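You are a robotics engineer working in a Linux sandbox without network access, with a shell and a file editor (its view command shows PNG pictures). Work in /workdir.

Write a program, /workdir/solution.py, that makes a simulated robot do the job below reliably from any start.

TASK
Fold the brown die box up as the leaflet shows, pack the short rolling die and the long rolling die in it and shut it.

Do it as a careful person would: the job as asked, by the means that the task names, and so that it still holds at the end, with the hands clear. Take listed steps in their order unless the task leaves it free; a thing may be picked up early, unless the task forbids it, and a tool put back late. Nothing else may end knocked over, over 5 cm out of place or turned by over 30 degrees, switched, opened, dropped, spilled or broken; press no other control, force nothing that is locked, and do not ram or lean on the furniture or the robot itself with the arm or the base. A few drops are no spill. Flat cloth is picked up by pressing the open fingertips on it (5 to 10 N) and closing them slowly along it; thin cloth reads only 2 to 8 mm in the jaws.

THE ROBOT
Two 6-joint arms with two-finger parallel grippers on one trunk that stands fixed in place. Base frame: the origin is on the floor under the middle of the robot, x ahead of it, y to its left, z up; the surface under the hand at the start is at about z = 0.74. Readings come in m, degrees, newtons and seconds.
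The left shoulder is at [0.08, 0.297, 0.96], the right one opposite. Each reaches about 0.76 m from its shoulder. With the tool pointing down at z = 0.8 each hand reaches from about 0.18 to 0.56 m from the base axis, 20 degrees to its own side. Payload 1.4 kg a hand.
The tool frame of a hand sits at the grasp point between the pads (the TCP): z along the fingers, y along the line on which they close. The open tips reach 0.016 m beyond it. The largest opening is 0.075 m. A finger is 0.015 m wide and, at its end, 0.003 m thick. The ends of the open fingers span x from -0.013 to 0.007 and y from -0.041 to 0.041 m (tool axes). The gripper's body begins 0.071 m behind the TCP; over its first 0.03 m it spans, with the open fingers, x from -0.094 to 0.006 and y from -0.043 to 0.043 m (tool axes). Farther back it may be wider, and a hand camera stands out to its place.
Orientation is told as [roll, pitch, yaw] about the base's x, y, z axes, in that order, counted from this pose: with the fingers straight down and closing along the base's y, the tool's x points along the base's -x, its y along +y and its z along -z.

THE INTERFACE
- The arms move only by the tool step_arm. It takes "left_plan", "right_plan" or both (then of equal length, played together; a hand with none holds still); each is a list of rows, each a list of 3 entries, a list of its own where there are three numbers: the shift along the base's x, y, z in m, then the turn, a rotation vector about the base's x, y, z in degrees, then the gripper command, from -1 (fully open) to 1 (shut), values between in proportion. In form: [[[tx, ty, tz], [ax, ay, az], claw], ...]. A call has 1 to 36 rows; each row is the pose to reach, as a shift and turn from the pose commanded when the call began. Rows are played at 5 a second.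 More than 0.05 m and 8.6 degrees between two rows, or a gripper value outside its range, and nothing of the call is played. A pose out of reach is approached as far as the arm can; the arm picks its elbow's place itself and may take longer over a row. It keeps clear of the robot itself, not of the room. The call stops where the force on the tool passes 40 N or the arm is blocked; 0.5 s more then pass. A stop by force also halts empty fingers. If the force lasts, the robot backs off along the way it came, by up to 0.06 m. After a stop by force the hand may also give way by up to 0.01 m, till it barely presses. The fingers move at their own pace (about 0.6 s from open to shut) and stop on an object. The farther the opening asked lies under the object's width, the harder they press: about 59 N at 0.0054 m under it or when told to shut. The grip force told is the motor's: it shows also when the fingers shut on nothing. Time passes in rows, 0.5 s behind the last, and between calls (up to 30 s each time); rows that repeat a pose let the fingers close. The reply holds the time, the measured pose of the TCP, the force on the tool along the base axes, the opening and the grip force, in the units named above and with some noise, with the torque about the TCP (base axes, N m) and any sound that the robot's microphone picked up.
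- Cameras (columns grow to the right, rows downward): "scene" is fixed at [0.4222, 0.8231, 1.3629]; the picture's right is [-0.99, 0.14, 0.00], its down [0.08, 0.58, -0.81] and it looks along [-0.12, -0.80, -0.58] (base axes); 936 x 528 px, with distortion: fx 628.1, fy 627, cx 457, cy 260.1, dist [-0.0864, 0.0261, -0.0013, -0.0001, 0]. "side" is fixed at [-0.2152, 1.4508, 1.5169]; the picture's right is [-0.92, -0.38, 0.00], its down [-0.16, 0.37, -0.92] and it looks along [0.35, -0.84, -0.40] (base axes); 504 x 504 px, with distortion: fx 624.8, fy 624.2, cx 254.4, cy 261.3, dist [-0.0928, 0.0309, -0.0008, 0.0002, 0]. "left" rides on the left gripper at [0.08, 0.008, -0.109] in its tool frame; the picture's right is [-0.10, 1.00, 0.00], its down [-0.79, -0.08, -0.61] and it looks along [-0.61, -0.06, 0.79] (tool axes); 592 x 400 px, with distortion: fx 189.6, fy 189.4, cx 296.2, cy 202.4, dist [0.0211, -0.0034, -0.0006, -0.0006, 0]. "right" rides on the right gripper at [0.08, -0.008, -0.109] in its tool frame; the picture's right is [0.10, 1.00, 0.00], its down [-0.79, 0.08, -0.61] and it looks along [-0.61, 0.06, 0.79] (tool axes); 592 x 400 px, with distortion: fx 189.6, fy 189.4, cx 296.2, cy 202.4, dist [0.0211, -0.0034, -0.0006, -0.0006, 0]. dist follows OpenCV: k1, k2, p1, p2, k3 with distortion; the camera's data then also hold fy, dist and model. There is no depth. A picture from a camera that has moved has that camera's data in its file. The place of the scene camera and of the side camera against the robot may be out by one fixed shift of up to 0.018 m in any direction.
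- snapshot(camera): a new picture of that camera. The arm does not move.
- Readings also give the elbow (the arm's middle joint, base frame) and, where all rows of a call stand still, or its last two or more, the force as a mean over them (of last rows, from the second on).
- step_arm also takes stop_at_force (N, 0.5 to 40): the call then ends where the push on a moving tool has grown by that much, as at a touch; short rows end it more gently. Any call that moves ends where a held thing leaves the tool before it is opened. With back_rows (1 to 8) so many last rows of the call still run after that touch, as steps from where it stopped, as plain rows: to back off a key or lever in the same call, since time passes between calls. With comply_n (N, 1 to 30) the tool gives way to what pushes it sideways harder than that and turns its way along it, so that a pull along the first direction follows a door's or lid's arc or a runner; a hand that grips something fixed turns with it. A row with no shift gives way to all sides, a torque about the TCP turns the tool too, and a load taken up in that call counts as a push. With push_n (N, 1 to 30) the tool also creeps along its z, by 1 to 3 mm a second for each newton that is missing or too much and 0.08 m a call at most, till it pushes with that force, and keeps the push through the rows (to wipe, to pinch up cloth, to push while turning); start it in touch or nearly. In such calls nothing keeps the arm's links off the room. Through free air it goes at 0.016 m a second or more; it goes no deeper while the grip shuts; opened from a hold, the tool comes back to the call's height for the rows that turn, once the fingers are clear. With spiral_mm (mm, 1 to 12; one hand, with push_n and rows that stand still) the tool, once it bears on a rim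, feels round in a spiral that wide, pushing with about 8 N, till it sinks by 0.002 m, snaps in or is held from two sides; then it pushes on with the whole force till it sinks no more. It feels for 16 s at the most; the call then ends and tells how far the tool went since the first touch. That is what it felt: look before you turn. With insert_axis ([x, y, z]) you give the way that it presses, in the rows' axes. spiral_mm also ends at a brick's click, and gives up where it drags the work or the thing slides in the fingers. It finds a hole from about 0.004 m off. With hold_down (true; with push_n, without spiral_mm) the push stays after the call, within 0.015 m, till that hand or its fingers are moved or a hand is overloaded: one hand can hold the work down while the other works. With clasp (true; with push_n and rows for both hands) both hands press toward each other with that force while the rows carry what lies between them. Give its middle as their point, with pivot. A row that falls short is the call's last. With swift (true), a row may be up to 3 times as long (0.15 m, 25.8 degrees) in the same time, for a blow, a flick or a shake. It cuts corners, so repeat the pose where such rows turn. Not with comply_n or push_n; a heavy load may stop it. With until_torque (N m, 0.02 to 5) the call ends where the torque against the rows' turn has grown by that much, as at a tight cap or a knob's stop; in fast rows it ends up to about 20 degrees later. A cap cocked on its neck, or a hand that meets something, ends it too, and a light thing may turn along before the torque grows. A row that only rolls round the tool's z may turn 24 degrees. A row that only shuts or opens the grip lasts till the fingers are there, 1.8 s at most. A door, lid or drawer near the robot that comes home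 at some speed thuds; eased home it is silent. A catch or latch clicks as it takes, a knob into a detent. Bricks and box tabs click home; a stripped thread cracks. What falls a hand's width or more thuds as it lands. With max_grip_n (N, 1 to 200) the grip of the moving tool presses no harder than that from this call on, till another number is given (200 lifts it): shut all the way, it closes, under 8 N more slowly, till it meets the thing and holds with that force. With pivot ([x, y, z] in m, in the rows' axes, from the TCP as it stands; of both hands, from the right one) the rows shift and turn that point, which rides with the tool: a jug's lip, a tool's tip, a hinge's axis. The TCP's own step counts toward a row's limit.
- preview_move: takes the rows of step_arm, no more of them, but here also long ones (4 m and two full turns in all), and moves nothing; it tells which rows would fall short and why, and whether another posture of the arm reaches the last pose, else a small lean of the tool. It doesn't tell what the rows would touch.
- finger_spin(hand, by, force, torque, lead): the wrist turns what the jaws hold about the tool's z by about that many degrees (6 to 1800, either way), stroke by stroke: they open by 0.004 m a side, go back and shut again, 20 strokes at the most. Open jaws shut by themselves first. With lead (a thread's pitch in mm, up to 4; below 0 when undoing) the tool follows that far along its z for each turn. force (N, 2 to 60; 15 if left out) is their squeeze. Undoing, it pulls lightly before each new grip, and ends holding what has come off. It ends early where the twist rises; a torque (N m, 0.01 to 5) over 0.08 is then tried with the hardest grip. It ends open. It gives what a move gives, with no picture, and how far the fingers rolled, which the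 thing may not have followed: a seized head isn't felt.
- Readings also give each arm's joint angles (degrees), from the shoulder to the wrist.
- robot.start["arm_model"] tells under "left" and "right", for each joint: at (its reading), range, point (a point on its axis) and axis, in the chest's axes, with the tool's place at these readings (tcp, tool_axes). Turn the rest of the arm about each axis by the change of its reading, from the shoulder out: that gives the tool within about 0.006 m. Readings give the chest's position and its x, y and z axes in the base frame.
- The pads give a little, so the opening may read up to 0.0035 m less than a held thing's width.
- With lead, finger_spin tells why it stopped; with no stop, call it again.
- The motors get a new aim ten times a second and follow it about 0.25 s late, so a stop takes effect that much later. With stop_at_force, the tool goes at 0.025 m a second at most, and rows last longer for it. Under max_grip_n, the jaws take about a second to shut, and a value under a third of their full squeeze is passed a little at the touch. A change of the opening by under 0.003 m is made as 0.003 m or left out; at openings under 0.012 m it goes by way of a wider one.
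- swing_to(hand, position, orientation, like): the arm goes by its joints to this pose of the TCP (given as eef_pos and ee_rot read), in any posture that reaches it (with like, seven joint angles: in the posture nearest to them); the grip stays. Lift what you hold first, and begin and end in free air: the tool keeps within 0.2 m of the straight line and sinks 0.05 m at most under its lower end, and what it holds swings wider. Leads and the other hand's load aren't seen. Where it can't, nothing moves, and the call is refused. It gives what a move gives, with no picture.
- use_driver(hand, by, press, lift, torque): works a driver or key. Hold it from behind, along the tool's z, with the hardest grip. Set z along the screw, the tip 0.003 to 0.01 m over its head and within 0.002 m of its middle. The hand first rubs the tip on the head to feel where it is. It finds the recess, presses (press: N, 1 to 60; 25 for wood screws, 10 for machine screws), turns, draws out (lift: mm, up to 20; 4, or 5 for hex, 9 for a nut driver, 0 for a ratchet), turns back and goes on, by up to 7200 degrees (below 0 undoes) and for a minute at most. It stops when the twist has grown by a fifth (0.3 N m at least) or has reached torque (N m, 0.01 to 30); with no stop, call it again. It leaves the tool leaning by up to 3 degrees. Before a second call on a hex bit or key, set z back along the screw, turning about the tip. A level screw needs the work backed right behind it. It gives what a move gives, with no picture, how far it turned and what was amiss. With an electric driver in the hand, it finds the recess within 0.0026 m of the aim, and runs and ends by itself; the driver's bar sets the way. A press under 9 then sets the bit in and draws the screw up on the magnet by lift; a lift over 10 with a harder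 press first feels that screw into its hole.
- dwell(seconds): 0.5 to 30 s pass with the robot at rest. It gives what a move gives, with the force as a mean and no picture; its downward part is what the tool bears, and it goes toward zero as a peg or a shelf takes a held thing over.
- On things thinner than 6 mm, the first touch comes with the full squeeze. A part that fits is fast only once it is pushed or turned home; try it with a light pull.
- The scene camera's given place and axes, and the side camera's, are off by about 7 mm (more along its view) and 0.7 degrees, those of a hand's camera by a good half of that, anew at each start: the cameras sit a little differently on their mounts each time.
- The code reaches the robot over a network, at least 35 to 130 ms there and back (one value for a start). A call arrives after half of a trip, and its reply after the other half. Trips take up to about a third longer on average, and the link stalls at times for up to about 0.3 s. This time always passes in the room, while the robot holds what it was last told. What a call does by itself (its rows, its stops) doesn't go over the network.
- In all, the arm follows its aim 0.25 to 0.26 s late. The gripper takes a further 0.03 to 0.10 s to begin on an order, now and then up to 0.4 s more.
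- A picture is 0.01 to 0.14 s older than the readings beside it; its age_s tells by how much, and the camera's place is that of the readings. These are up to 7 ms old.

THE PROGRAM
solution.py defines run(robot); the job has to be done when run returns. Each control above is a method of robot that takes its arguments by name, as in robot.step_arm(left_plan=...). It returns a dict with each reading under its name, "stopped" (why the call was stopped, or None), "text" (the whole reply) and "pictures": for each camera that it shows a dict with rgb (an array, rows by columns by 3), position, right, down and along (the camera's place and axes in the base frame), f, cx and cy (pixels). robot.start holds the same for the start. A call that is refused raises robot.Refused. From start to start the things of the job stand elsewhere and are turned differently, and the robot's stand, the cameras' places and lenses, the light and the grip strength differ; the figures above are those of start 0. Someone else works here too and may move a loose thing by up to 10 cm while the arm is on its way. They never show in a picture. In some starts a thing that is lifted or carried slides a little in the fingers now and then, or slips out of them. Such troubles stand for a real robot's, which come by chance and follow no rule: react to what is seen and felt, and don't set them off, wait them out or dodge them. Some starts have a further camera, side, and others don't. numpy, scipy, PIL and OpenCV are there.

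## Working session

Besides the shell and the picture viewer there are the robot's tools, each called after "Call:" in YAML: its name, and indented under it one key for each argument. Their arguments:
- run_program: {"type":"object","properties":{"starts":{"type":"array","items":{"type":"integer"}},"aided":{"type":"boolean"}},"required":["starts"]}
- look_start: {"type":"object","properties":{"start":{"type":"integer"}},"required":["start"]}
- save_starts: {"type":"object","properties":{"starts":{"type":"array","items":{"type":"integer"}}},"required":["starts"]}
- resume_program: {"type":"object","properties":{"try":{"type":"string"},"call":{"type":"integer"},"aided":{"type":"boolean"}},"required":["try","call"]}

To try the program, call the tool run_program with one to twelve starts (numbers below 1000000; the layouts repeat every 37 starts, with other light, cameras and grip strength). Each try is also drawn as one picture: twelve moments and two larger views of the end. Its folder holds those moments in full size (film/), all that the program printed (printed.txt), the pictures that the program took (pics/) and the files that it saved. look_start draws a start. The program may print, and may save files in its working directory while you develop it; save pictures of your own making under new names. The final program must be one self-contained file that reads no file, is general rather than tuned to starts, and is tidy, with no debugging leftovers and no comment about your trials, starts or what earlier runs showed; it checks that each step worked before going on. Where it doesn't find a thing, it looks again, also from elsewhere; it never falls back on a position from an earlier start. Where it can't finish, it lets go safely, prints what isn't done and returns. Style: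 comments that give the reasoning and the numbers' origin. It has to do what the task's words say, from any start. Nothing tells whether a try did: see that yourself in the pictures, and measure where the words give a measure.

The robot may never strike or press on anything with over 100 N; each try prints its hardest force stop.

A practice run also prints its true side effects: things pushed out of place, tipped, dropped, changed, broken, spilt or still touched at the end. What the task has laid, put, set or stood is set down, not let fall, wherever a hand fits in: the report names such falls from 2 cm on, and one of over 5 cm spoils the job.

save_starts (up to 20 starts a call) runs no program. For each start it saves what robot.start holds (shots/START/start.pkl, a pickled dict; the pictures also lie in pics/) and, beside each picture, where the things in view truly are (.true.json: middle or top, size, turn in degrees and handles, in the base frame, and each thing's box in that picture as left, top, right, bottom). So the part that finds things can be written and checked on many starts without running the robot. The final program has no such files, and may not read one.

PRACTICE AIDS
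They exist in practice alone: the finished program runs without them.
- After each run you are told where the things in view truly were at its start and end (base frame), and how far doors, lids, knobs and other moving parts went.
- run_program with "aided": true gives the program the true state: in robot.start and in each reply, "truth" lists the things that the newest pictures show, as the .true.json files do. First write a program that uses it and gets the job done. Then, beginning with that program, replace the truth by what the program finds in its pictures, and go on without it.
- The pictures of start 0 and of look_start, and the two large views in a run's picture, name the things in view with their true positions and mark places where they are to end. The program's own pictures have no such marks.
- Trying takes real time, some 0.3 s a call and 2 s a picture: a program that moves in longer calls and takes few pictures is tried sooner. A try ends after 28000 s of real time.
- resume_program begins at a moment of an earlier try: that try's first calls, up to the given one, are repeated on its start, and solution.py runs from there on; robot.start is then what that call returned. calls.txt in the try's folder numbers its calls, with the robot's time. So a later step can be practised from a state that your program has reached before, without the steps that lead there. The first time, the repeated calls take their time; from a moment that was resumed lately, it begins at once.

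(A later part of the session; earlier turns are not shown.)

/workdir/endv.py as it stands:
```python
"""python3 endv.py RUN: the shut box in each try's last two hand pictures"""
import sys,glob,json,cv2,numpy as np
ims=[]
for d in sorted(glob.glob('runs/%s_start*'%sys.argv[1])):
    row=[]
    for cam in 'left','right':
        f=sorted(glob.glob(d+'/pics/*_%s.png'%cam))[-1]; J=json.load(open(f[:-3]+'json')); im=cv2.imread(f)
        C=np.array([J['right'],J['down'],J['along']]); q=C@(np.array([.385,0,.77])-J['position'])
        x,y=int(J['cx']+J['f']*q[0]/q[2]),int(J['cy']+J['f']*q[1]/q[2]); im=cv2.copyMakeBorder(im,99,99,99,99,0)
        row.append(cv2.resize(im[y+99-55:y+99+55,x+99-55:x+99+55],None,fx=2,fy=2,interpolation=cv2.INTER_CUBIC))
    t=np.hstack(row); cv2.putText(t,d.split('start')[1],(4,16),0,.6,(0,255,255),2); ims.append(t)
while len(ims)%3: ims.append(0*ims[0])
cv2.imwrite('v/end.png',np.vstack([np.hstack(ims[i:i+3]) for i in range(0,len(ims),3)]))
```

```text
truly, parts that move: brown die box left side turns from 90 (shut) to 0 (open) degrees: -0 at the start, -0 to 138.2 on the way, 89.3 at the end; brown die box left front ear turns from 90 (shut) to 0 (open) degrees: -0 at the start, -7.3 to 155.9 on the way, 89.6 at the end; brown die box left back ear turns from 90 (shut) to 0 (open) degrees: 0 at the start, -7.2 to 152.4 on the way, 89.4 at the end; brown die box front wall turns from 90 (shut) to 0 (open) degrees: -0 at the start, -0.1 to 90.7 on the way, 89.6 at the end; brown die box back wall turns from 90 (shut) to 0 (open) degrees: -0 at the start, -0.5 to 90.5 on the way, 87.6 at the end; brown die box wall top turns from 90 (shut) to 0 (open) degrees: -0 at the start, -0 to 100.4 on the way, 79.4 at the end; brown die box left lid wing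 turns from 90 (shut) to 0 (open) degrees: 0 at the start, 0 to 151.3 on the way, 89.5 at the end; brown die box inner wall turns from 90 (shut) to 0 (open) degrees: -0 at the start, -4.4 to 107.4 on the way, 99.7 at the end
The box is folded, packed and shut.

start 188: the program ran to its end; ended at 909 s after 381 calls; force stops 0; side effects: none; picture: runs/070_start188/film.png
truly, at the start (base frame, m): brown die box middle [0.458, 0.133, 0.741], turned -43.0 degrees; short rolling die middle [0.306, 0.316, 0.748], turned -47.0 degrees; brown die box inside top [0.459, 0.135, 0.743], turned -43.0 degrees; long rolling die middle [0.295, -0.331, 0.748], turned -56.0 degrees; brown die box left back ear middle [0.439, 0.264, 0.741], turned to 0.0 degrees (shut 90.0, open 0.0); brown die box left side middle [0.382, 0.204, 0.741], turned to -0.0 degrees (shut 90.0, open 0.0); brown die box left lid wing middle [0.503, 0.315, 0.741], turned to 0.0 degrees (shut 90.0, open 0.0); brown die box left front ear middle [0.326, 0.143, 0.741], turned to -0.0 degrees (shut 90.0, open 0.0); brown die box back wall middle [0.514, 0.194, 0.741], turned to -0.0 degrees (shut 90.0, open 0.0); brown die box lid middle [0.568, 0.251, 0.741], turned to -0.0 degrees (shut 90.0, open 0.0); brown die box front wall middle [0.401, 0.072, 0.741], turned to -0.0 degrees (shut 90.0, open 0.0); brown die box inner wall middle [0.36, 0.029, 0.741], turned to -0.0 degrees (shut 90.0, open 0.0); brown die box lid flap middle [0.617, 0.305, 0.741], turned to -0.0 degrees (shut 90.0, open 0.0); brown die box wall top middle [0.381, 0.051, 0.741], turned to -0.0 degrees (shut 90.0, open 0.0); brown die box right back ear middle [0.589, 0.124, 0.741], turned to 0.0 degrees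 (shut 90.0, open 0.0); brown die box right lid wing middle [0.636, 0.192, 0.741], turned to 0.0 degrees (shut 90.0, open 0.0)
truly, at the end (base frame, m): brown die box middle [0.385, -0.001, 0.741], turned -3.0 degrees; short rolling die middle [0.401, 0.026, 0.751], turned -2.0 degrees; brown die box inside top [0.385, 0.0, 0.743], turned -3.0 degrees; long rolling die middle [0.391, -0.016, 0.751], turned -1.0 degrees; leaflet middle [0.609, -0.327, 0.873], turned -109.0 degrees; brown die box wall top middle [0.382, -0.055, 0.795], turned to 86.5 degrees (shut 90.0, open 0.0); brown die box left front ear middle [0.335, -0.052, 0.768], turned to 89.6 degrees (shut 90.0, open 0.0); brown die box left back ear middle [0.34, 0.055, 0.768], turned to 89.5 degrees (shut 90.0, open 0.0); brown die box front wall middle [0.382, -0.058, 0.768], turned to 89.5 degrees (shut 90.0, open 0.0); brown die box back wall middle [0.388, 0.056, 0.768], turned to 87.7 degrees (shut 90.0, open 0.0); brown die box inner wall middle [0.382, -0.051, 0.769], turned to 92.7 degrees (shut 90.0, open 0.0); brown die box lid flap middle [0.382, -0.046, 0.77], turned to 86.3 degrees (shut 90.0, open 0.0); brown die box right front ear middle [0.429, -0.057, 0.768], turned to 89.6 degrees (shut 90.0, open 0.0); brown die box right back ear middle [0.435, 0.05, 0.768], turned to 89.5 degrees (shut 90.0, open 0.0); brown die box left lid wing middle [0.313, 0.007, 0.775], turned to 89.2 degrees (shut 90.0, open 0.0); brown die box lid middle [0.385, 0.006, 0.793], turned to 93.4 degrees (shut 90.0, open 0.0)
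truly, parts that move: brown die box left back ear turns from 90 (shut) to 0 (open) degrees: 0 at the start, -8.2 to 153.3 on the way, 89.5 at the end; brown die box left side turns from 90 (shut) to 0 (open) degrees: -0 at the start, -0 to 138.6 on the way, 89.5 at the end; brown die box left lid wing turns from 90 (shut) to 0 (open) degrees: 0 at the start, 0 to 150.7 on the way, 89.2 at the end; brown die box left front ear turns from 90 (shut) to 0 (open) degrees: -0 at the start, -8.2 to 154.3 on the way, 89.6 at the end; brown die box back wall turns from 90 (shut) to 0 (open) degrees: -0 at the start, -3.5 to 90.5 on the way, 87.7 at the end; brown die box lid turns from 90 (shut) to 0 (open) degrees: -0 at the start, -0.2 to 93.4 on the way, 93.4 at the end; brown die box front wall turns from 90 (shut) to 0 (open) degrees: -0 at the start, -0 to 90.4 on the way, 89.5 at the end; brown die box inner wall turns from 90 (shut) to 0 (open) degrees: -0 at the start, -1.6 to 111.6 on the way, 92.7 at the end
The box is folded, packed and shut.

start 189: the program ran to its end; ended at 933 s after 403 calls; force stops 0; side effects: none; picture: runs/070_start189/film.png
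truly, at the start (base frame, m): brown die box middle [0.367, -0.043, 0.741], turned -117.0 degrees; short rolling die middle [0.282, 0.232, 0.748], turned 52.0 degrees; brown die box inside top [0.368, -0.044, 0.743], turned -117.0 degrees; long rolling die middle [0.25, -0.248, 0.748], turned -69.0 degrees; brown die box left front ear middle [0.34, 0.086, 0.741], turned to -0.0 degrees (shut 90.0, open 0.0); brown die box right side middle [0.32, -0.135, 0.741], turned to -0.0 degrees (shut 90.0, open 0.0); brown die box wall top middle [0.266, 0.008, 0.741], turned to -0.0 degrees (shut 90.0, open 0.0); brown die box left side middle [0.413, 0.049, 0.741], turned to -0.0 degrees (shut 90.0, open 0.0); brown die box inner wall middle [0.24, 0.021, 0.741], turned to -0.0 degrees (shut 90.0, open 0.0); brown die box front wall middle [0.293, -0.006, 0.741], turned to -0.0 degrees (shut 90.0, open 0.0); brown die box right front ear middle [0.247, -0.098, 0.741], turned to -0.0 degrees (shut 90.0, open 0.0); brown die box right back ear middle [0.394, -0.172, 0.741], turned to 0.0 degrees (shut 90.0, open 0.0); brown die box left back ear middle [0.487, 0.011, 0.741], turned to 0.0 degrees (shut 90.0, open 0.0); brown die box back wall middle [0.441, -0.081, 0.741], turned to -0.0 degrees (shut 90.0, open 0.0); brown die box right lid wing middle [0.472, -0.198, 0.741], turned to 0.0 degrees (shut 90.0, open 0.0); brown die box lid middle [0.511, -0.116, 0.741], turned to -0.0 degrees (shut 90.0, open 0.0)
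truly, at the end (base frame, m): brown die box middle [0.381, -0.003, 0.741], turned 2.0 degrees; short rolling die middle [0.401, 0.022, 0.751], turned -1.0 degrees; brown die box inside top [0.381, -0.002, 0.743], turned 2.0 degrees; long rolling die middle [0.394, -0.02, 0.751], turned 2.0 degrees; brown die box wall top middle [0.383, -0.057, 0.795], turned to 81.3 degrees (shut 90.0, open 0.0); brown die box left front ear middle [0.335, -0.058, 0.768], turned to 89.6 degrees (shut 90.0, open 0.0); brown die box front wall middle [0.383, -0.06, 0.768], turned to 89.5 degrees (shut 90.0, open 0.0); brown die box left back ear middle [0.332, 0.048, 0.768], turned to 89.6 degrees (shut 90.0, open 0.0); brown die box inner wall middle [0.383, -0.053, 0.769], turned to 97.8 degrees (shut 90.0, open 0.0); brown die box back wall middle [0.379, 0.054, 0.768], turned to 87.6 degrees (shut 90.0, open 0.0); brown die box lid flap middle [0.383, -0.049, 0.772], turned to 87.0 degrees (shut 90.0, open 0.0); brown die box right front ear middle [0.43, -0.055, 0.768], turned to 89.6 degrees (shut 90.0, open 0.0); brown die box right back ear middle [0.427, 0.052, 0.768], turned to 89.5 degrees (shut 90.0, open 0.0); brown die box left side middle [0.304, -0.006, 0.768], turned to 89.4 degrees (shut 90.0, open 0.0); brown die box left lid wing middle [0.309, -0.001, 0.775], turned to 89.9 degrees (shut 90.0, open 0.0); brown die box lid middle [0.381, 0.004, 0.794], turned to 92.8 degrees (shut 90.0, open 0.0)
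truly, parts that move: brown die box left front ear turns from 90 (shut) to 0 (open) degrees: -0 at the start, -7.8 to 155.5 on the way, 89.6 at the end; brown die box right side turns from 90 (shut) to 0 (open) degrees: -0 at the start, -0 to 139.7 on the way, 89.1 at the end; brown die box wall top turns from 90 (shut) to 0 (open) degrees: -0 at the start, -0 to 100 on the way, 81.3 at the end; brown die box left side turns from 90 (shut) to 0 (open) degrees: -0 at the start, -0 to 138.4 on the way, 89.4 at the end; brown die box inner wall turns from 90 (shut) to 0 (open) degrees: -0 at the start, -6.6 to 100.1 on the way, 97.8 at the end; brown die box front wall turns from 90 (shut) to 0 (open) degrees: -0 at the start, -0 to 90.9 on the way, 89.5 at the end; brown die box right front ear turns from 90 (shut) to 0 (open) degrees: -0 at the start, -10.4 to 156.3 on the way, 89.6 at the end; brown die box right back ear turns from 90 (shut) to 0 (open) degrees: 0 at the start, -10.4 to 152 on the way, 89.5 at the end
The box is folded, packed and shut.

start 190: the program ran to its end; ended at 937 s after 390 calls; force stops 0; side effects: none; picture: runs/070_start190/film.png
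truly, at the start (base frame, m): brown die box middle [0.402, -0.012, 0.741], turned 156.0 degrees; short rolling die middle [0.33, 0.218, 0.748], turned -132.0 degrees; brown die box inside top [0.401, -0.013, 0.743], turned 156.0 degrees; long rolling die middle [0.344, -0.31, 0.748], turned 36.0 degrees; brown die box lid flap middle [0.306, -0.226, 0.741], turned to -0.0 degrees (shut 90.0, open 0.0); brown die box lid middle [0.336, -0.159, 0.741], turned to -0.0 degrees (shut 90.0, open 0.0); brown die box right lid wing middle [0.252, -0.124, 0.741], turned to 0.0 degrees (shut 90.0, open 0.0); brown die box back wall middle [0.368, -0.088, 0.741], turned to -0.0 degrees (shut 90.0, open 0.0); brown die box left lid wing middle [0.418, -0.198, 0.741], turned to 0.0 degrees (shut 90.0, open 0.0); brown die box right back ear middle [0.274, -0.045, 0.741], turned to 0.0 degrees (shut 90.0, open 0.0); brown die box left back ear middle [0.462, -0.129, 0.741], turned to 0.0 degrees (shut 90.0, open 0.0); brown die box right side middle [0.308, 0.03, 0.741], turned to -0.0 degrees (shut 90.0, open 0.0); brown die box left side middle [0.496, -0.054, 0.741], turned to -0.0 degrees (shut 90.0, open 0.0); brown die box right front ear middle [0.341, 0.106, 0.741], turned to -0.0 degrees (shut 90.0, open 0.0); brown die box front wall middle [0.436, 0.064, 0.741], turned to -0.0 degrees (shut 90.0, open 0.0); brown die box wall top middle [0.448, 0.092, 0.741], turned to -0.0 degrees (shut 90.0, open 0.0)
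truly, at the end (base frame, m): brown die box middle [0.386, 0.0, 0.741], turned 1.0 degrees; short rolling die middle [0.409, 0.026, 0.751], turned 178.0 degrees; brown die box inside top [0.386, 0.002, 0.743], turned 1.0 degrees; long rolling die middle [0.4, -0.016, 0.751], turned 2.0 degrees; brown die box wall top middle [0.387, -0.053, 0.795], turned to 82.7 degrees (shut 90.0, open 0.0); brown die box left front ear middle [0.34, -0.054, 0.768], turned to 89.6 degrees (shut 90.0, open 0.0); brown die box left back ear middle [0.337, 0.053, 0.768], turned to 89.5 degrees (shut 90.0, open 0.0); brown die box front wall middle [0.387, -0.057, 0.768], turned to 89.5 degrees (shut 90.0, open 0.0); brown die box back wall middle [0.385, 0.058, 0.768], turned to 87.6 degrees (shut 90.0, open 0.0); brown die box inner wall middle [0.387, -0.049, 0.769], turned to 96.5 degrees (shut 90.0, open 0.0); leaflet middle [0.642, -0.419, 0.873], turned -104.0 degrees; brown die box lid flap middle [0.387, -0.045, 0.774], turned to 87.9 degrees (shut 90.0, open 0.0); brown die box right front ear middle [0.435, -0.052, 0.768], turned to 89.6 degrees (shut 90.0, open 0.0); brown die box right back ear middle [0.432, 0.055, 0.768], turned to 89.5 degrees (shut 90.0, open 0.0); brown die box left side middle [0.309, -0.001, 0.768], turned to 89.2 degrees (shut 90.0, open 0.0); brown die box left lid wing middle [0.314, 0.003, 0.776], turned to 89.3 degrees (shut 90.0, open 0.0)
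truly, parts that move: brown die box lid flap turns from 90 (shut) to 0 (open) degrees: -0 at the start, -15 to 111.3 on the way, 87.9 at the end; brown die box lid turns from 90 (shut) to 0 (open) degrees: -0 at the start, -0.1 to 91.8 on the way, 91.8 at the end; brown die box right lid wing turns from 90 (shut) to 0 (open) degrees: 0 at the start, 0 to 152.7 on the way, 90.4 at the end; brown die box back wall turns from 90 (shut) to 0 (open) degrees: -0 at the start, -0.5 to 90.5 on the way, 87.6 at the end; brown die box left lid wing turns from 90 (shut) to 0 (open) degrees: 0 at the start, 0 to 151.1 on the way, 89.3 at the end; brown die box right back ear turns from 90 (shut) to 0 (open) degrees: 0 at the start, -9.8 to 152.3 on the way, 89.5 at the end; brown die box left back ear turns from 90 (shut) to 0 (open) degrees: 0 at the start, -9.5 to 150.7 on the way, 89.5 at the end; brown die box right side turns from 90 (shut) to 0 (open) degrees: -0 at the start, -0 to 139.4 on the way, 89.7 at the end
The box is folded, packed and shut.

start 191: the program ran to its end; ended at 967 s after 407 calls; force stops 0; side effects: none; picture: runs/070_start191/film.png
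truly, at the start (base frame, m): brown die box middle [0.493, 0.129, 0.741], turned -37.0 degrees; short rolling die middle [0.63, 0.411, 0.748], turned 35.0 degrees; brown die box inside top [0.494, 0.13, 0.743], turned -37.0 degrees; long rolling die middle [0.581, -0.168, 0.748], turned 84.0 degrees; brown die box left back ear middle [0.461, 0.257, 0.741], turned to 0.0 degrees (shut 90.0, open 0.0); brown die box left lid wing middle [0.52, 0.314, 0.741], turned to 0.0 degrees (shut 90.0, open 0.0); brown die box left side middle [0.411, 0.191, 0.741], turned to -0.0 degrees (shut 90.0, open 0.0)
truly, at the end (base frame, m): brown die box middle [0.382, -0.004, 0.741], turned 1.0 degrees; short rolling die middle [0.399, 0.023, 0.751], turned -1.0 degrees; brown die box inside top [0.382, -0.002, 0.743], turned 1.0 degrees; long rolling die middle [0.393, -0.019, 0.751], turned -179.0 degrees; brown die box wall top middle [0.384, -0.057, 0.795], turned to 85.1 degrees (shut 90.0, open 0.0); brown die box left front ear middle [0.336, -0.058, 0.768], turned to 89.6 degrees (shut 90.0, open 0.0); brown die box left back ear middle [0.334, 0.049, 0.768], turned to 89.4 degrees (shut 90.0, open 0.0); brown die box front wall middle [0.384, -0.061, 0.768], turned to 89.5 degrees (shut 90.0, open 0.0); brown die box back wall middle [0.381, 0.054, 0.768], turned to 87.6 degrees (shut 90.0, open 0.0); brown die box inner wall middle [0.383, -0.053, 0.769], turned to 94.1 degrees (shut 90.0, open 0.0); brown die box lid flap middle [0.383, -0.049, 0.772], turned to 87.3 degrees (shut 90.0, open 0.0); brown die box right front ear middle [0.431, -0.056, 0.768], turned to 89.6 degrees (shut 90.0, open 0.0); brown die box right back ear middle [0.429, 0.051, 0.768],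 turned to 89.4 degrees (shut 90.0, open 0.0); brown die box left side middle [0.306, -0.005, 0.768], turned to 89.3 degrees (shut 90.0, open 0.0); brown die box left lid wing middle [0.31, -0.001, 0.776], turned to 90.2 degrees (shut 90.0, open 0.0); brown die box lid middle [0.382, 0.003, 0.794], turned to 92.4 degrees (shut 90.0, open 0.0)
truly, parts that move: brown die box left back ear turns from 90 (shut) to 0 (open) degrees: 0 at the start, -12.9 to 154.9 on the way, 89.4 at the end; brown die box left lid wing turns from 90 (shut) to 0 (open) degrees: 0 at the start, 0 to 152.3 on the way, 90.2 at the end; brown die box left side turns from 90 (shut) to 0 (open) degrees: -0 at the start, -0 to 140.9 on the way, 89.3 at the end; brown die box left front ear turns from 90 (shut) to 0 (open) degrees: -0 at the start, -12.9 to 151.8 on the way, 89.6 at the end; brown die box back wall turns from 90 (shut) to 0 (open) degrees: -0 at the start, -0.5 to 90.5 on the way, 87.6 at the end; brown die box lid turns from 90 (shut) to 0 (open) degrees: -0 at the start, -0.7 to 92.4 on the way, 92.4 at the end; brown die box front wall turns from 90 (shut) to 0 (open) degrees: -0 at the start, -0.1 to 90.4 on the way, 89.5 at the end; brown die box wall top turns from 90 (shut) to 0 (open) degrees: -0 at the start, -0 to 108.6 on the way, 85.1 at the end
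The box is folded, packed and shut.

start 192: the program ran to its end; ended at 925 s after 378 calls; force stops 0; side effects: none; picture: runs/070_start192/film.png
truly, at the start (base frame, m): brown die box middle [0.375, 0.032, 0.741], turned 165.0 degrees; short rolling die middle [0.38, 0.254, 0.748], turned -65.0 degrees; brown die box inside top [0.375, 0.03, 0.743], turned 165.0 degrees; long rolling die middle [0.515, -0.336, 0.748], turned -129.0 degrees; brown die box right front ear middle [0.296, 0.138, 0.741], turned to -0.0 degrees (shut 90.0, open 0.0); brown die box right side middle [0.275, 0.058, 0.741], turned to -0.0 degrees (shut 90.0, open 0.0); brown die box front wall middle [0.396, 0.113, 0.741], turned to -0.0 degrees (shut 90.0, open 0.0); brown die box wall top middle [0.404, 0.141, 0.741], turned to -0.0 degrees (shut 90.0, open 0.0); brown die box inner wall middle [0.411, 0.17, 0.741], turned to -0.0 degrees (shut 90.0, open 0.0); brown die box right back ear middle [0.255, -0.022, 0.741], turned to 0.0 degrees (shut 90.0, open 0.0); brown die box back wall middle [0.354, -0.049, 0.741], turned to -0.0 degrees (shut 90.0, open 0.0); brown die box left front ear middle [0.496, 0.086, 0.741], turned to -0.0 degrees (shut 90.0, open 0.0); brown die box left side middle [0.475, 0.006, 0.741], turned to -0.0 degrees (shut 90.0, open 0.0); brown die box right lid wing middle [0.246, -0.104, 0.741], turned to 0.0 degrees (shut 90.0, open 0.0); brown die box left back ear middle [0.454, -0.074, 0.741], turned to 0.0 degrees (shut 90.0, open 0.0); brown die box lid middle [0.334, -0.124, 0.741], turned to -0.0 degrees (shut 90.0, open 0.0)
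truly, at the end (base frame, m): brown die box middle [0.386, -0.002, 0.741], turned 1.0 degrees; short rolling die middle [0.404, 0.023, 0.751], turned 0.0 degrees; brown die box inside top [0.386, 0.0, 0.743], turned 1.0 degrees; long rolling die middle [0.396, -0.018, 0.751], turned -176.0 degrees; brown die box wall top middle [0.387, -0.056, 0.795], turned to 83.5 degrees (shut 90.0, open 0.0); brown die box left front ear middle [0.34, -0.056, 0.768], turned to 89.6 degrees (shut 90.0, open 0.0); brown die box left back ear middle [0.338, 0.05, 0.768], turned to 89.5 degrees (shut 90.0, open 0.0); brown die box front wall middle [0.387, -0.059, 0.768], turned to 89.5 degrees (shut 90.0, open 0.0); brown die box back wall middle [0.385, 0.056, 0.768], turned to 87.7 degrees (shut 90.0, open 0.0); brown die box inner wall middle [0.387, -0.052, 0.769], turned to 95.7 degrees (shut 90.0, open 0.0); brown die box lid flap middle [0.387, -0.047, 0.769], turned to 85.4 degrees (shut 90.0, open 0.0); brown die box right front ear middle [0.434, -0.055, 0.768], turned to 89.6 degrees (shut 90.0, open 0.0); brown die box right back ear middle [0.432, 0.052, 0.768], turned to 89.5 degrees (shut 90.0, open 0.0); brown die box left side middle [0.309, -0.003, 0.768], turned to 89.6 degrees (shut 90.0, open 0.0); brown die box left lid wing middle [0.314, 0.002, 0.774], turned to 90.1 degrees (shut 90.0, open 0.0); brown die box lid middle [0.386, 0.005, 0.792], turned to 94.3 degrees (shut 90.0, open 0.0)
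truly, parts that move: brown die box right front ear turns from 90 (shut) to 0 (open) degrees: -0 at the start, -9.7 to 152.6 on the way, 89.6 at the end; brown die box right side turns from 90 (shut) to 0 (open) degrees: -0 at the start, -0 to 139.3 on the way, 89.2 at the end; brown die box front wall turns from 90 (shut) to 0 (open) degrees: -0 at the start, -0.1 to 90.4 on the way, 89.5 at the end; brown die box wall top turns from 90 (shut) to 0 (open) degrees: -0 at the start, -0 to 113.6 on the way, 83.5 at the end; brown die box inner wall turns from 90 (shut) to 0 (open) degrees: -0 at the start, -4.7 to 109.6 on the way, 95.7 at the end; brown die box right back ear turns from 90 (shut) to 0 (open) degrees: 0 at the start, -9.6 to 155.2 on the way, 89.5 at the end; brown die box back wall turns from 90 (shut) to 0 (open) degrees: -0 at the start, -0.6 to 90.5 on the way, 87.7 at the end; brown die box left front ear turns from 90 (shut) to 0 (open) degrees: -0 at the start, -8.9 to 152 on the way, 89.6 at the end
The box is folded, packed and shut.

start 193: the program ran to its end; ended at 1146 s after 473 calls; force stops 0; side effects: none; picture: runs/070_start193/film.png
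truly, at the start (base frame, m): brown die box middle [0.288, 0.005, 0.741], turned -127.0 degrees; short rolling die middle [0.249, 0.253, 0.748], turned 108.0 degrees; brown die box inside top [0.289, 0.004, 0.743], turned -127.0 degrees; long rolling die middle [0.37, -0.251, 0.748], turned -175.0 degrees; brown die box left front ear middle [0.285, 0.137, 0.741], turned to -0.0 degrees (shut 90.0, open 0.0); brown die box left side middle [0.351, 0.087, 0.741], turned to -0.0 degrees (shut 90.0, open 0.0); brown die box right side middle [0.225, -0.077, 0.741], turned to -0.0 degrees (shut 90.0, open 0.0); brown die box right back ear middle [0.291, -0.127, 0.741], turned to 0.0 degrees (shut 90.0, open 0.0); brown die box back wall middle [0.354, -0.046, 0.741], turned to -0.0 degrees (shut 90.0, open 0.0); brown die box left back ear middle [0.416, 0.036, 0.741], turned to 0.0 degrees (shut 90.0, open 0.0); brown die box right front ear middle [0.16, -0.027, 0.741], turned to -0.0 degrees (shut 90.0, open 0.0); brown die box right lid wing middle [0.363, -0.167, 0.741], turned to 0.0 degrees (shut 90.0, open 0.0); brown die box front wall middle [0.222, 0.055, 0.741], turned to -0.0 degrees (shut 90.0, open 0.0); brown die box wall top middle [0.198, 0.073, 0.741], turned to -0.0 degrees (shut 90.0, open 0.0); brown die box lid middle [0.416, -0.093, 0.741], turned to -0.0 degrees (shut 90.0, open 0.0); brown die box inner wall middle [0.175, 0.091, 0.741], turned to -0.0 degrees (shut 90.0, open 0.0)
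truly, at the end (base frame, m): brown die box middle [0.382, -0.002, 0.741], turned 2.0 degrees; short rolling die middle [0.401, 0.023, 0.751], turned 176.0 degrees; brown die box inside top [0.381, 0.0, 0.743], turned 2.0 degrees; long rolling die middle [0.395, -0.017, 0.751], turned -178.0 degrees; brown die box wall top middle [0.383, -0.055, 0.795], turned to 78.5 degrees (shut 90.0, open 0.0); brown die box left front ear middle [0.336, -0.056, 0.768], turned to 89.6 degrees (shut 90.0, open 0.0); brown die box left back ear middle [0.333, 0.05, 0.768], turned to 89.6 degrees (shut 90.0, open 0.0); brown die box front wall middle [0.383, -0.059, 0.768], turned to 89.6 degrees (shut 90.0, open 0.0); leaflet middle [0.639, -0.366, 0.873], turned -100.0 degrees; brown die box back wall middle [0.38, 0.056, 0.768], turned to 87.7 degrees (shut 90.0, open 0.0); brown die box inner wall middle [0.383, -0.052, 0.77], turned to 100.6 degrees (shut 90.0, open 0.0); brown die box lid flap middle [0.383, -0.047, 0.77], turned to 86.3 degrees (shut 90.0, open 0.0); brown die box right front ear middle [0.43, -0.054, 0.768], turned to 89.6 degrees (shut 90.0, open 0.0); brown die box right back ear middle [0.427, 0.053, 0.768], turned to 89.5 degrees (shut 90.0, open 0.0); brown die box left side middle [0.305, -0.004, 0.768], turned to 89.5 degrees (shut 90.0, open 0.0); brown die box left lid wing middle [0.309, 0.001, 0.775], turned to 89.2 degrees (shut 90.0, open 0.0)
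truly, parts that move: brown die box left front ear turns from 90 (shut) to 0 (open) degrees: -0 at the start, -10 to 155.6 on the way, 89.6 at the end; brown die box left side turns from 90 (shut) to 0 (open) degrees: -0 at the start, -0 to 139.5 on the way, 89.5 at the end; brown die box right side turns from 90 (shut) to 0 (open) degrees: -0 at the start, -0 to 140.7 on the way, 90.1 at the end; brown die box right back ear turns from 90 (shut) to 0 (open) degrees: 0 at the start, -12.5 to 150.9 on the way, 89.5 at the end; brown die box back wall turns from 90 (shut) to 0 (open) degrees: -0 at the start, -0.5 to 90.5 on the way, 87.7 at the end; brown die box left back ear turns from 90 (shut) to 0 (open) degrees: 0 at the start, -9.9 to 153.1 on the way, 89.6 at the end; brown die box right front ear turns from 90 (shut) to 0 (open) degrees: -0 at the start, -12.5 to 156 on the way, 89.6 at the end; brown die box right lid wing turns from 90 (shut) to 0 (open) degrees: 0 at the start, 0 to 152.2 on the way, 90.4 at the end
Could not fold up the second side: it springs back to 47 degrees.
Could not lift the inner wall: the card does not come off the table.
The box is folded, packed and shut.

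start 194: the program ran to its end; ended at 968 s after 401 calls; force stops 0; side effects: none; picture: runs/070_start194/film.png
truly, at the start (base frame, m): brown die box middle [0.496, 0.068, 0.741], turned -57.0 degrees; short rolling die middle [0.251, 0.085, 0.748], turned -126.0 degrees; brown die box inside top [0.497, 0.069, 0.743], turned -57.0 degrees; long rolling die middle [0.301, -0.196, 0.748], turned 107.0 degrees; brown die box left front ear middle [0.37, 0.109, 0.741], turned to -0.0 degrees (shut 90.0, open 0.0); brown die box left side middle [0.439, 0.154, 0.741], turned to -0.0 degrees (shut 90.0, open 0.0); brown die box left back ear middle [0.508, 0.2, 0.741], turned to 0.0 degrees (shut 90.0, open 0.0); brown die box front wall middle [0.426, 0.022, 0.741], turned to -0.0 degrees (shut 90.0, open 0.0); brown die box wall top middle [0.401, 0.006, 0.741], turned to -0.0 degrees (shut 90.0, open 0.0); brown die box inner wall middle [0.377, -0.01, 0.741], turned to -0.0 degrees (shut 90.0, open 0.0); brown die box back wall middle [0.565, 0.114, 0.741], turned to -0.0 degrees (shut 90.0, open 0.0); brown die box left lid wing middle [0.583, 0.234, 0.741], turned to 0.0 degrees (shut 90.0, open 0.0); brown die box right front ear middle [0.484, -0.063, 0.741], turned to -0.0 degrees (shut 90.0, open 0.0); brown die box right side middle [0.553, -0.018, 0.741], turned to -0.0 degrees (shut 90.0, open 0.0); brown die box lid middle [0.631, 0.157, 0.741], turned to -0.0 degrees (shut 90.0, open 0.0); brown die box right back ear middle [0.621, 0.028, 0.741], turned to 0.0 degrees (shut 90.0, open 0.0)
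truly, at the end (base frame, m): brown die box middle [0.383, -0.005, 0.741], turned 1.0 degrees; short rolling die middle [0.398, 0.021, 0.751], turned 179.0 degrees; brown die box inside top [0.383, -0.003, 0.743], turned 1.0 degrees; long rolling die middle [0.398, -0.02, 0.751], turned 2.0 degrees; brown die box wall top middle [0.384, -0.059, 0.795], turned to 80.8 degrees (shut 90.0, open 0.0); brown die box left front ear middle [0.337, -0.06, 0.768], turned to 89.6 degrees (shut 90.0, open 0.0); brown die box front wall middle [0.384, -0.062, 0.768], turned to 89.5 degrees (shut 90.0, open 0.0); brown die box left back ear middle [0.334, 0.047, 0.768], turned to 89.5 degrees (shut 90.0, open 0.0); brown die box inner wall middle [0.384, -0.055, 0.769], turned to 98.3 degrees (shut 90.0, open 0.0); brown die box lid flap middle [0.384, -0.05, 0.77], turned to 86.1 degrees (shut 90.0, open 0.0); brown die box back wall middle [0.382, 0.053, 0.768], turned to 87.7 degrees (shut 90.0, open 0.0); brown die box right front ear middle [0.432, -0.057, 0.768], turned to 89.6 degrees (shut 90.0, open 0.0); brown die box right back ear middle [0.429, 0.049, 0.768], turned to 89.5 degrees (shut 90.0, open 0.0); brown die box left side middle [0.306, -0.007, 0.768], turned to 89.6 degrees (shut 90.0, open 0.0); brown die box left lid wing middle [0.311, -0.002, 0.774], turned to 89.5 degrees (shut 90.0, open 0.0); brown die box lid middle [0.383, 0.002, 0.793], turned to 93.7 degrees (shut 90.0, open 0.0)
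truly, parts that move: brown die box left front ear turns from 90 (shut) to 0 (open) degrees: -0 at the start, -6.4 to 152.7 on the way, 89.6 at the end; brown die box left side turns from 90 (shut) to 0 (open) degrees: -0 at the start, -0 to 137.8 on the way, 89.6 at the end; brown die box left back ear turns from 90 (shut) to 0 (open) degrees: 0 at the start, -6.4 to 155.7 on the way, 89.5 at the end; brown die box front wall turns from 90 (shut) to 0 (open) degrees: -0 at the start, -0 to 90.6 on the way, 89.5 at the end; brown die box wall top turns from 90 (shut) to 0 (open) degrees: -0 at the start, -0 to 103.5 on the way, 80.8 at the end; brown die box inner wall turns from 90 (shut) to 0 (open) degrees: -0 at the start, -4.9 to 106.6 on the way, 98.3 at the end; brown die box back wall turns from 90 (shut) to 0 (open) degrees: -0 at the start, -0.5 to 90.5 on the way, 87.7 at the end; brown die box left lid wing turns from 90 (shut) to 0 (open) degrees: 0 at the start, 0 to 151.1 on the way, 89.5 at the end
The box is folded, packed and shut.

start 195: the program ran to its end; ended at 975 s after 388 calls; force stops 0; side effects: none; picture: runs/070_start195/film.png
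truly, at the start (base frame, m): brown die box middle [0.472, -0.058, 0.741], turned -103.0 degrees; short rolling die middle [0.382, 0.154, 0.748], turned 70.0 degrees; brown die box inside top [0.474, -0.059, 0.743], turned -103.0 degrees; long rolling die middle [0.562, -0.303, 0.748], turned 76.0 degrees
truly, at the end (base frame, m): brown die box middle [0.385, -0.008, 0.741], turned -2.0 degrees; short rolling die middle [0.399, 0.02, 0.751], turned 180.0 degrees; brown die box inside top [0.385, -0.007, 0.743], turned -2.0 degrees; long rolling die middle [0.391, -0.023, 0.751], turned -180.0 degrees; brown die box wall top middle [0.383, -0.062, 0.795], turned to 86.4 degrees (shut 90.0, open 0.0); brown die box left front ear middle [0.336, -0.06, 0.768], turned to 89.6 degrees (shut 90.0, open 0.0); brown die box front wall middle [0.383, -0.065, 0.768], turned to 89.5 degrees (shut 90.0, open 0.0); brown die box left back ear middle [0.339, 0.047, 0.768], turned to 89.5 degrees (shut 90.0, open 0.0); brown die box inner wall middle [0.383, -0.058, 0.769], turned to 92.8 degrees (shut 90.0, open 0.0); brown die box lid flap middle [0.383, -0.054, 0.77], turned to 86.1 degrees (shut 90.0, open 0.0); brown die box back wall middle [0.386, 0.049, 0.768], turned to 87.7 degrees (shut 90.0, open 0.0); brown die box right front ear middle [0.43, -0.063, 0.768], turned to 89.6 degrees (shut 90.0, open 0.0); brown die box right back ear middle [0.434, 0.044, 0.768], turned to 89.5 degrees (shut 90.0, open 0.0); brown die box left lid wing middle [0.313, -0.001, 0.774], turned to 89.6 degrees (shut 90.0, open 0.0); brown die box left side middle [0.308, -0.006, 0.768], turned to 89.5 degrees (shut 90.0, open 0.0); brown die box lid middle [0.385, -0.001, 0.793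], turned to 93.7 degrees (shut 90.0, open 0.0)
truly, parts that move: brown die box right front ear turns from 90 (shut) to 0 (open) degrees: -0 at the start, -10.1 to 152.1 on the way, 89.6 at the end; brown die box right side turns from 90 (shut) to 0 (open) degrees: -0 at the start, -0 to 139.5 on the way, 89.6 at the end; brown die box right back ear turns from 90 (shut) to 0 (open) degrees: 0 at the start, -10 to 152.3 on the way, 89.5 at the end; brown die box left front ear turns from 90 (shut) to 0 (open) degrees: -0 at the start, -9.2 to 151.3 on the way, 89.6 at the end; brown die box wall top turns from 90 (shut) to 0 (open) degrees: -0 at the start, -0 to 108.7 on the way, 86.4 at the end; brown die box inner wall turns from 90 (shut) to 0 (open) degrees: -0 at the start, -2.4 to 110.6 on the way, 92.8 at the end; brown die box front wall turns from 90 (shut) to 0 (open) degrees: -0 at the start, -0.1 to 90.4 on the way, 89.5 at the end; brown die box right lid wing turns from 90 (shut) to 0 (open) degrees: 0 at the start, 0 to 152.6 on the way, 90.4 at the end
The box is folded, packed and shut.

start 196: the program ran to its end; ended at 1005 s after 422 calls; force stops 0; side effects: none; picture: runs/070_start196/film.png
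truly, at the start (base frame, m): brown die box middle [0.486, -0.064, 0.741], turned -31.0 degrees; short rolling die middle [0.372, 0.192, 0.748], turned 74.0 degrees; brown die box inside top [0.487, -0.062, 0.743], turned -31.0 degrees; long rolling die middle [0.601, -0.209, 0.748], turned -91.0 degrees; brown die box inner wall middle [0.413, -0.186, 0.741], turned to -0.0 degrees (shut 90.0, open 0.0); brown die box wall top middle [0.428, -0.161, 0.741], turned to -0.0 degrees (shut 90.0, open 0.0); brown die box left back ear middle [0.439, 0.06, 0.741], turned to 0.0 degrees (shut 90.0, open 0.0); brown die box left side middle [0.397, -0.011, 0.741], turned to -0.0 degrees (shut 90.0, open 0.0); brown die box left front ear middle [0.355, -0.082, 0.741], turned to -0.0 degrees (shut 90.0, open 0.0); brown die box front wall middle [0.443, -0.135, 0.741], turned to -0.0 degrees (shut 90.0, open 0.0); brown die box left lid wing middle [0.491, 0.124, 0.741], turned to 0.0 degrees (shut 90.0, open 0.0); brown die box right front ear middle [0.532, -0.187, 0.741], turned to -0.0 degrees (shut 90.0, open 0.0); brown die box back wall middle [0.528, 0.008, 0.741], turned to -0.0 degrees (shut 90.0, open 0.0); brown die box lid middle [0.568, 0.075, 0.741], turned to -0.0 degrees (shut 90.0, open 0.0); brown die box right side middle [0.574, -0.116, 0.741], turned to -0.0 degrees (shut 90.0, open 0.0); brown die box lid flap middle [0.605, 0.138, 0.741], turned to -0.0 degrees (shut 90.0, open 0.0)
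truly, at the end (base frame, m): brown die box middle [0.381, -0.01, 0.741], turned 1.0 degrees; short rolling die middle [0.403, 0.02, 0.751], turned 178.0 degrees; brown die box inside top [0.381, -0.008, 0.743], turned 1.0 degrees; long rolling die middle [0.395, -0.024, 0.751], turned -179.0 degrees; brown die box wall top middle [0.382, -0.063, 0.795], turned to 81.3 degrees (shut 90.0, open 0.0); brown die box left front ear middle [0.335, -0.064, 0.768], turned to 89.6 degrees (shut 90.0, open 0.0); brown die box front wall middle [0.382, -0.067, 0.768], turned to 89.5 degrees (shut 90.0, open 0.0); brown die box inner wall middle [0.382, -0.059, 0.769], turned to 97.8 degrees (shut 90.0, open 0.0); brown die box lid flap middle [0.382, -0.055, 0.775], turned to 88.7 degrees (shut 90.0, open 0.0); brown die box left back ear middle [0.333, 0.043, 0.768], turned to 89.5 degrees (shut 90.0, open 0.0); brown die box back wall middle [0.38, 0.048, 0.768], turned to 87.5 degrees (shut 90.0, open 0.0); brown die box right front ear middle [0.43, -0.062, 0.768], turned to 89.6 degrees (shut 90.0, open 0.0); brown die box right back ear middle [0.428, 0.045, 0.768], turned to 89.4 degrees (shut 90.0, open 0.0); brown die box left lid wing middle [0.309, -0.007, 0.777], turned to 90.1 degrees (shut 90.0, open 0.0); brown die box left side middle [0.305, -0.011, 0.768], turned to 89.5 degrees (shut 90.0, open 0.0); brown die box lid middle [0.381, -0.003, 0.796], turned to 90.9 degrees (shut 90.0, open 0.0)
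truly, parts that move: brown die box inner wall turns from 90 (shut) to 0 (open) degrees: -0 at the start, -2.6 to 110.9 on the way, 97.8 at the end; brown die box wall top turns from 90 (shut) to 0 (open) degrees: -0 at the start, -0 to 98.5 on the way, 81.3 at the end; brown die box left back ear turns from 90 (shut) to 0 (open) degrees: 0 at the start, -7.7 to 151.8 on the way, 89.5 at the end; brown die box left side turns from 90 (shut) to 0 (open) degrees: -0 at the start, -0 to 138.4 on the way, 89.5 at the end; brown die box left front ear turns from 90 (shut) to 0 (open) degrees: -0 at the start, -7.7 to 152.9 on the way, 89.6 at the end; brown die box front wall turns from 90 (shut) to 0 (open) degrees: -0 at the start, -0.1 to 90.6 on the way, 89.5 at the end; brown die box left lid wing turns from 90 (shut) to 0 (open) degrees: 0 at the start, 0 to 152.9 on the way, 90.1 at the end; brown die box right front ear turns from 90 (shut) to 0 (open) degrees: -0 at the start, -9.3 to 154.4 on the way, 89.6 at the end
Could not pack the short die: the left hand holds 0.0 mm, not 28.
The box is folded, packed and shut.
```

```bash
cd /workdir && python3 endv.py 070 && cmp solution.py old/final_d.py && echo same; ls runs/070_start193/pics | tr '\n' ' ' | sed 's/[0-9]*_[a-z]*.json //g'; echo; ls runs/070_start196/pics | tr '\n' ' ' | sed 's/[0-9]*_[a-z]*.json //g' | tail -c 500
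```

```text
same
000_left.png 000_right.png 000_scene.png 000_side.png 002_left.png 003_right.png 004_scene.png 006_left.png 009_left.png 011_left.png 015_right.png 018_right.png 020_right.png 023_scene.png 026_left.png 041_right.png 054_left.png 055_right.png 056_scene.png 063_left.png 064_right.png 065_scene.png 066_left.png 067_right.png 068_scene.png 070_left.png 073_left.png 075_left.png 078_left.png 082_right.png 084_right.png 087_right.png 089_right.png 091_scene.png 093_right.png 094_left.png 095_scene.png 104_left.png 105_scene.png 112_left.png 113_scene.png 120_left.png 121_right.png 122_scene.png 124_left.png 125_right.png 126_scene.png 134_right.png 135_scene.png 142_right.png 143_scene.png 150_left.png 151_right.png 152_scene.png 165_left.png 166_right.png 167_scene.png 175_left.png 176_right.png 177_scene.png 180_right.png 181_scene.png 185_right.png 186_scene.png 189_left.png 190_scene.png 194_right.png 195_scene.png 203_right.png 204_scene.png 208_right.png 209_scene.png 213_right.png 214_scene.png 217_left.png 218_scene.png 222_right.png 223_scene.png 231_right.png 232_scene.png 236_left.png 237_right.png 238_scene.png 245_right.png 246_scene.png 252_right.png 253_scene.png 259_right.png 260_scene.png 266_right.png 267_scene.png 278_left.png 279_right.png 280_scene.png 287_right.png 288_scene.png 291_right.png 292_scene.png 294_left.png 295_scene.png 330_right.png 331_scene.png 338_left.png 339_scene.png 346_left.png 347_scene.png 349_left.png 350_scene.png 357_left.png 358_scene.png 361_left.png 362_scene.png 369_left.png 370_scene.png 374_left.png 375_scene.png 381_left.png 382_scene.png 385_left.png 386_scene.png 392_left.png 393_scene.png 396_left.png 397_scene.png 402_left.png 403_scene.png 406_left.png 407_scene.png 414_left.png 415_scene.png 420_left.png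 426_left.png 427_scene.png 434_left.png 437_right.png 438_scene.png 444_right.png 450_right.png 451_scene.png 458_right.png 460_right.png 461_scene.png 502_left.png 503_right.png 504_scene.png 
_scene.png 290_left.png 291_scene.png 298_left.png 299_scene.png 302_left.png 303_scene.png 309_left.png 310_scene.png 313_left.png 314_scene.png 320_left.png 321_scene.png 324_left.png 325_scene.png 330_left.png 331_scene.png 334_left.png 335_scene.png 342_left.png 343_scene.png 348_left.png 367_left.png 373_left.png 374_scene.png 381_left.png 384_right.png 385_scene.png 391_right.png 397_right.png 398_scene.png 405_right.png 407_right.png 408_scene.png 451_left.png 452_right.png 453_scene.png 
```

View /workdir/v/end.png

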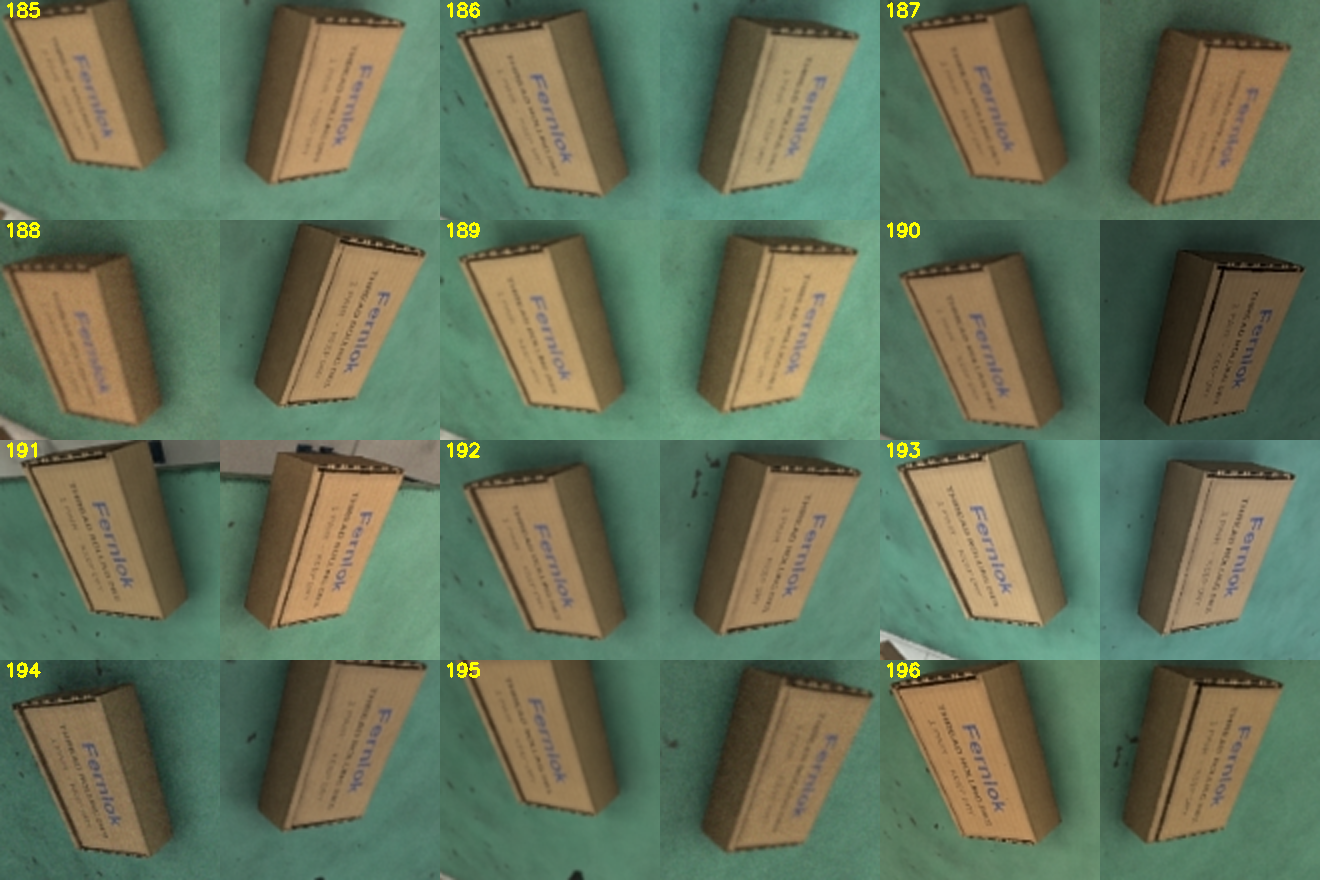

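```bash
cd /workdir && python3 - <<'E'
import cv2,numpy as np
def sheet(items,out):
    ims=[]
    for s,n in items:
        im=cv2.imread(f'runs/070_start{s}/pics/{n}.png'); im=cv2.resize(im,(444,300)); cv2.putText(im,f'{s} {n}',(3,16),0,.55,(0,255,255),2); ims.append(im)
    cv2.imwrite(out,np.vstack([np.hstack(ims[i:i+3]) for i in range(0,len(ims),3)]))
sheet([(193,'134_right'),(193,'142_right'),(193,'151_right'),(193,'176_right'),(193,'245_right'),(193,'266_right'),(196,'348_left'),(196,'367_left'),(196,'373_left')],'v/retry.png')
E
sed -n '315,345p' runs/070_start196/calls.txt | tr '\n' ';'
```

```text
315 809.4 s step_arm;316 814.8 s step_arm;317 817.4 s step_arm;318 817.5 s snapshot;319 818.5 s step_arm;320 822.0 s step_arm;321 823.9 s step_arm;322 824.6 s step_arm;323 825.7 s step_arm;324 827.2 s step_arm;325 829.0 s step_arm;326 830.0 s swing_to;327 832.6 s step_arm;328 833.4 s step_arm;329 834.4 s step_arm;330 836.0 s step_arm;331 837.0 s step_arm;332 837.8 s swing_to;333 840.2 s step_arm;334 841.0 s step_arm;335 844.4 s step_arm;336 844.5 s snapshot;337 845.7 s step_arm;338 849.2 s step_arm;339 850.4 s step_arm;340 854.8 s step_arm;341 857.8 s step_arm;342 857.9 s snapshot;343 858.0 s snapshot;344 861.0 s step_arm;345 862.2 s step_arm;
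```

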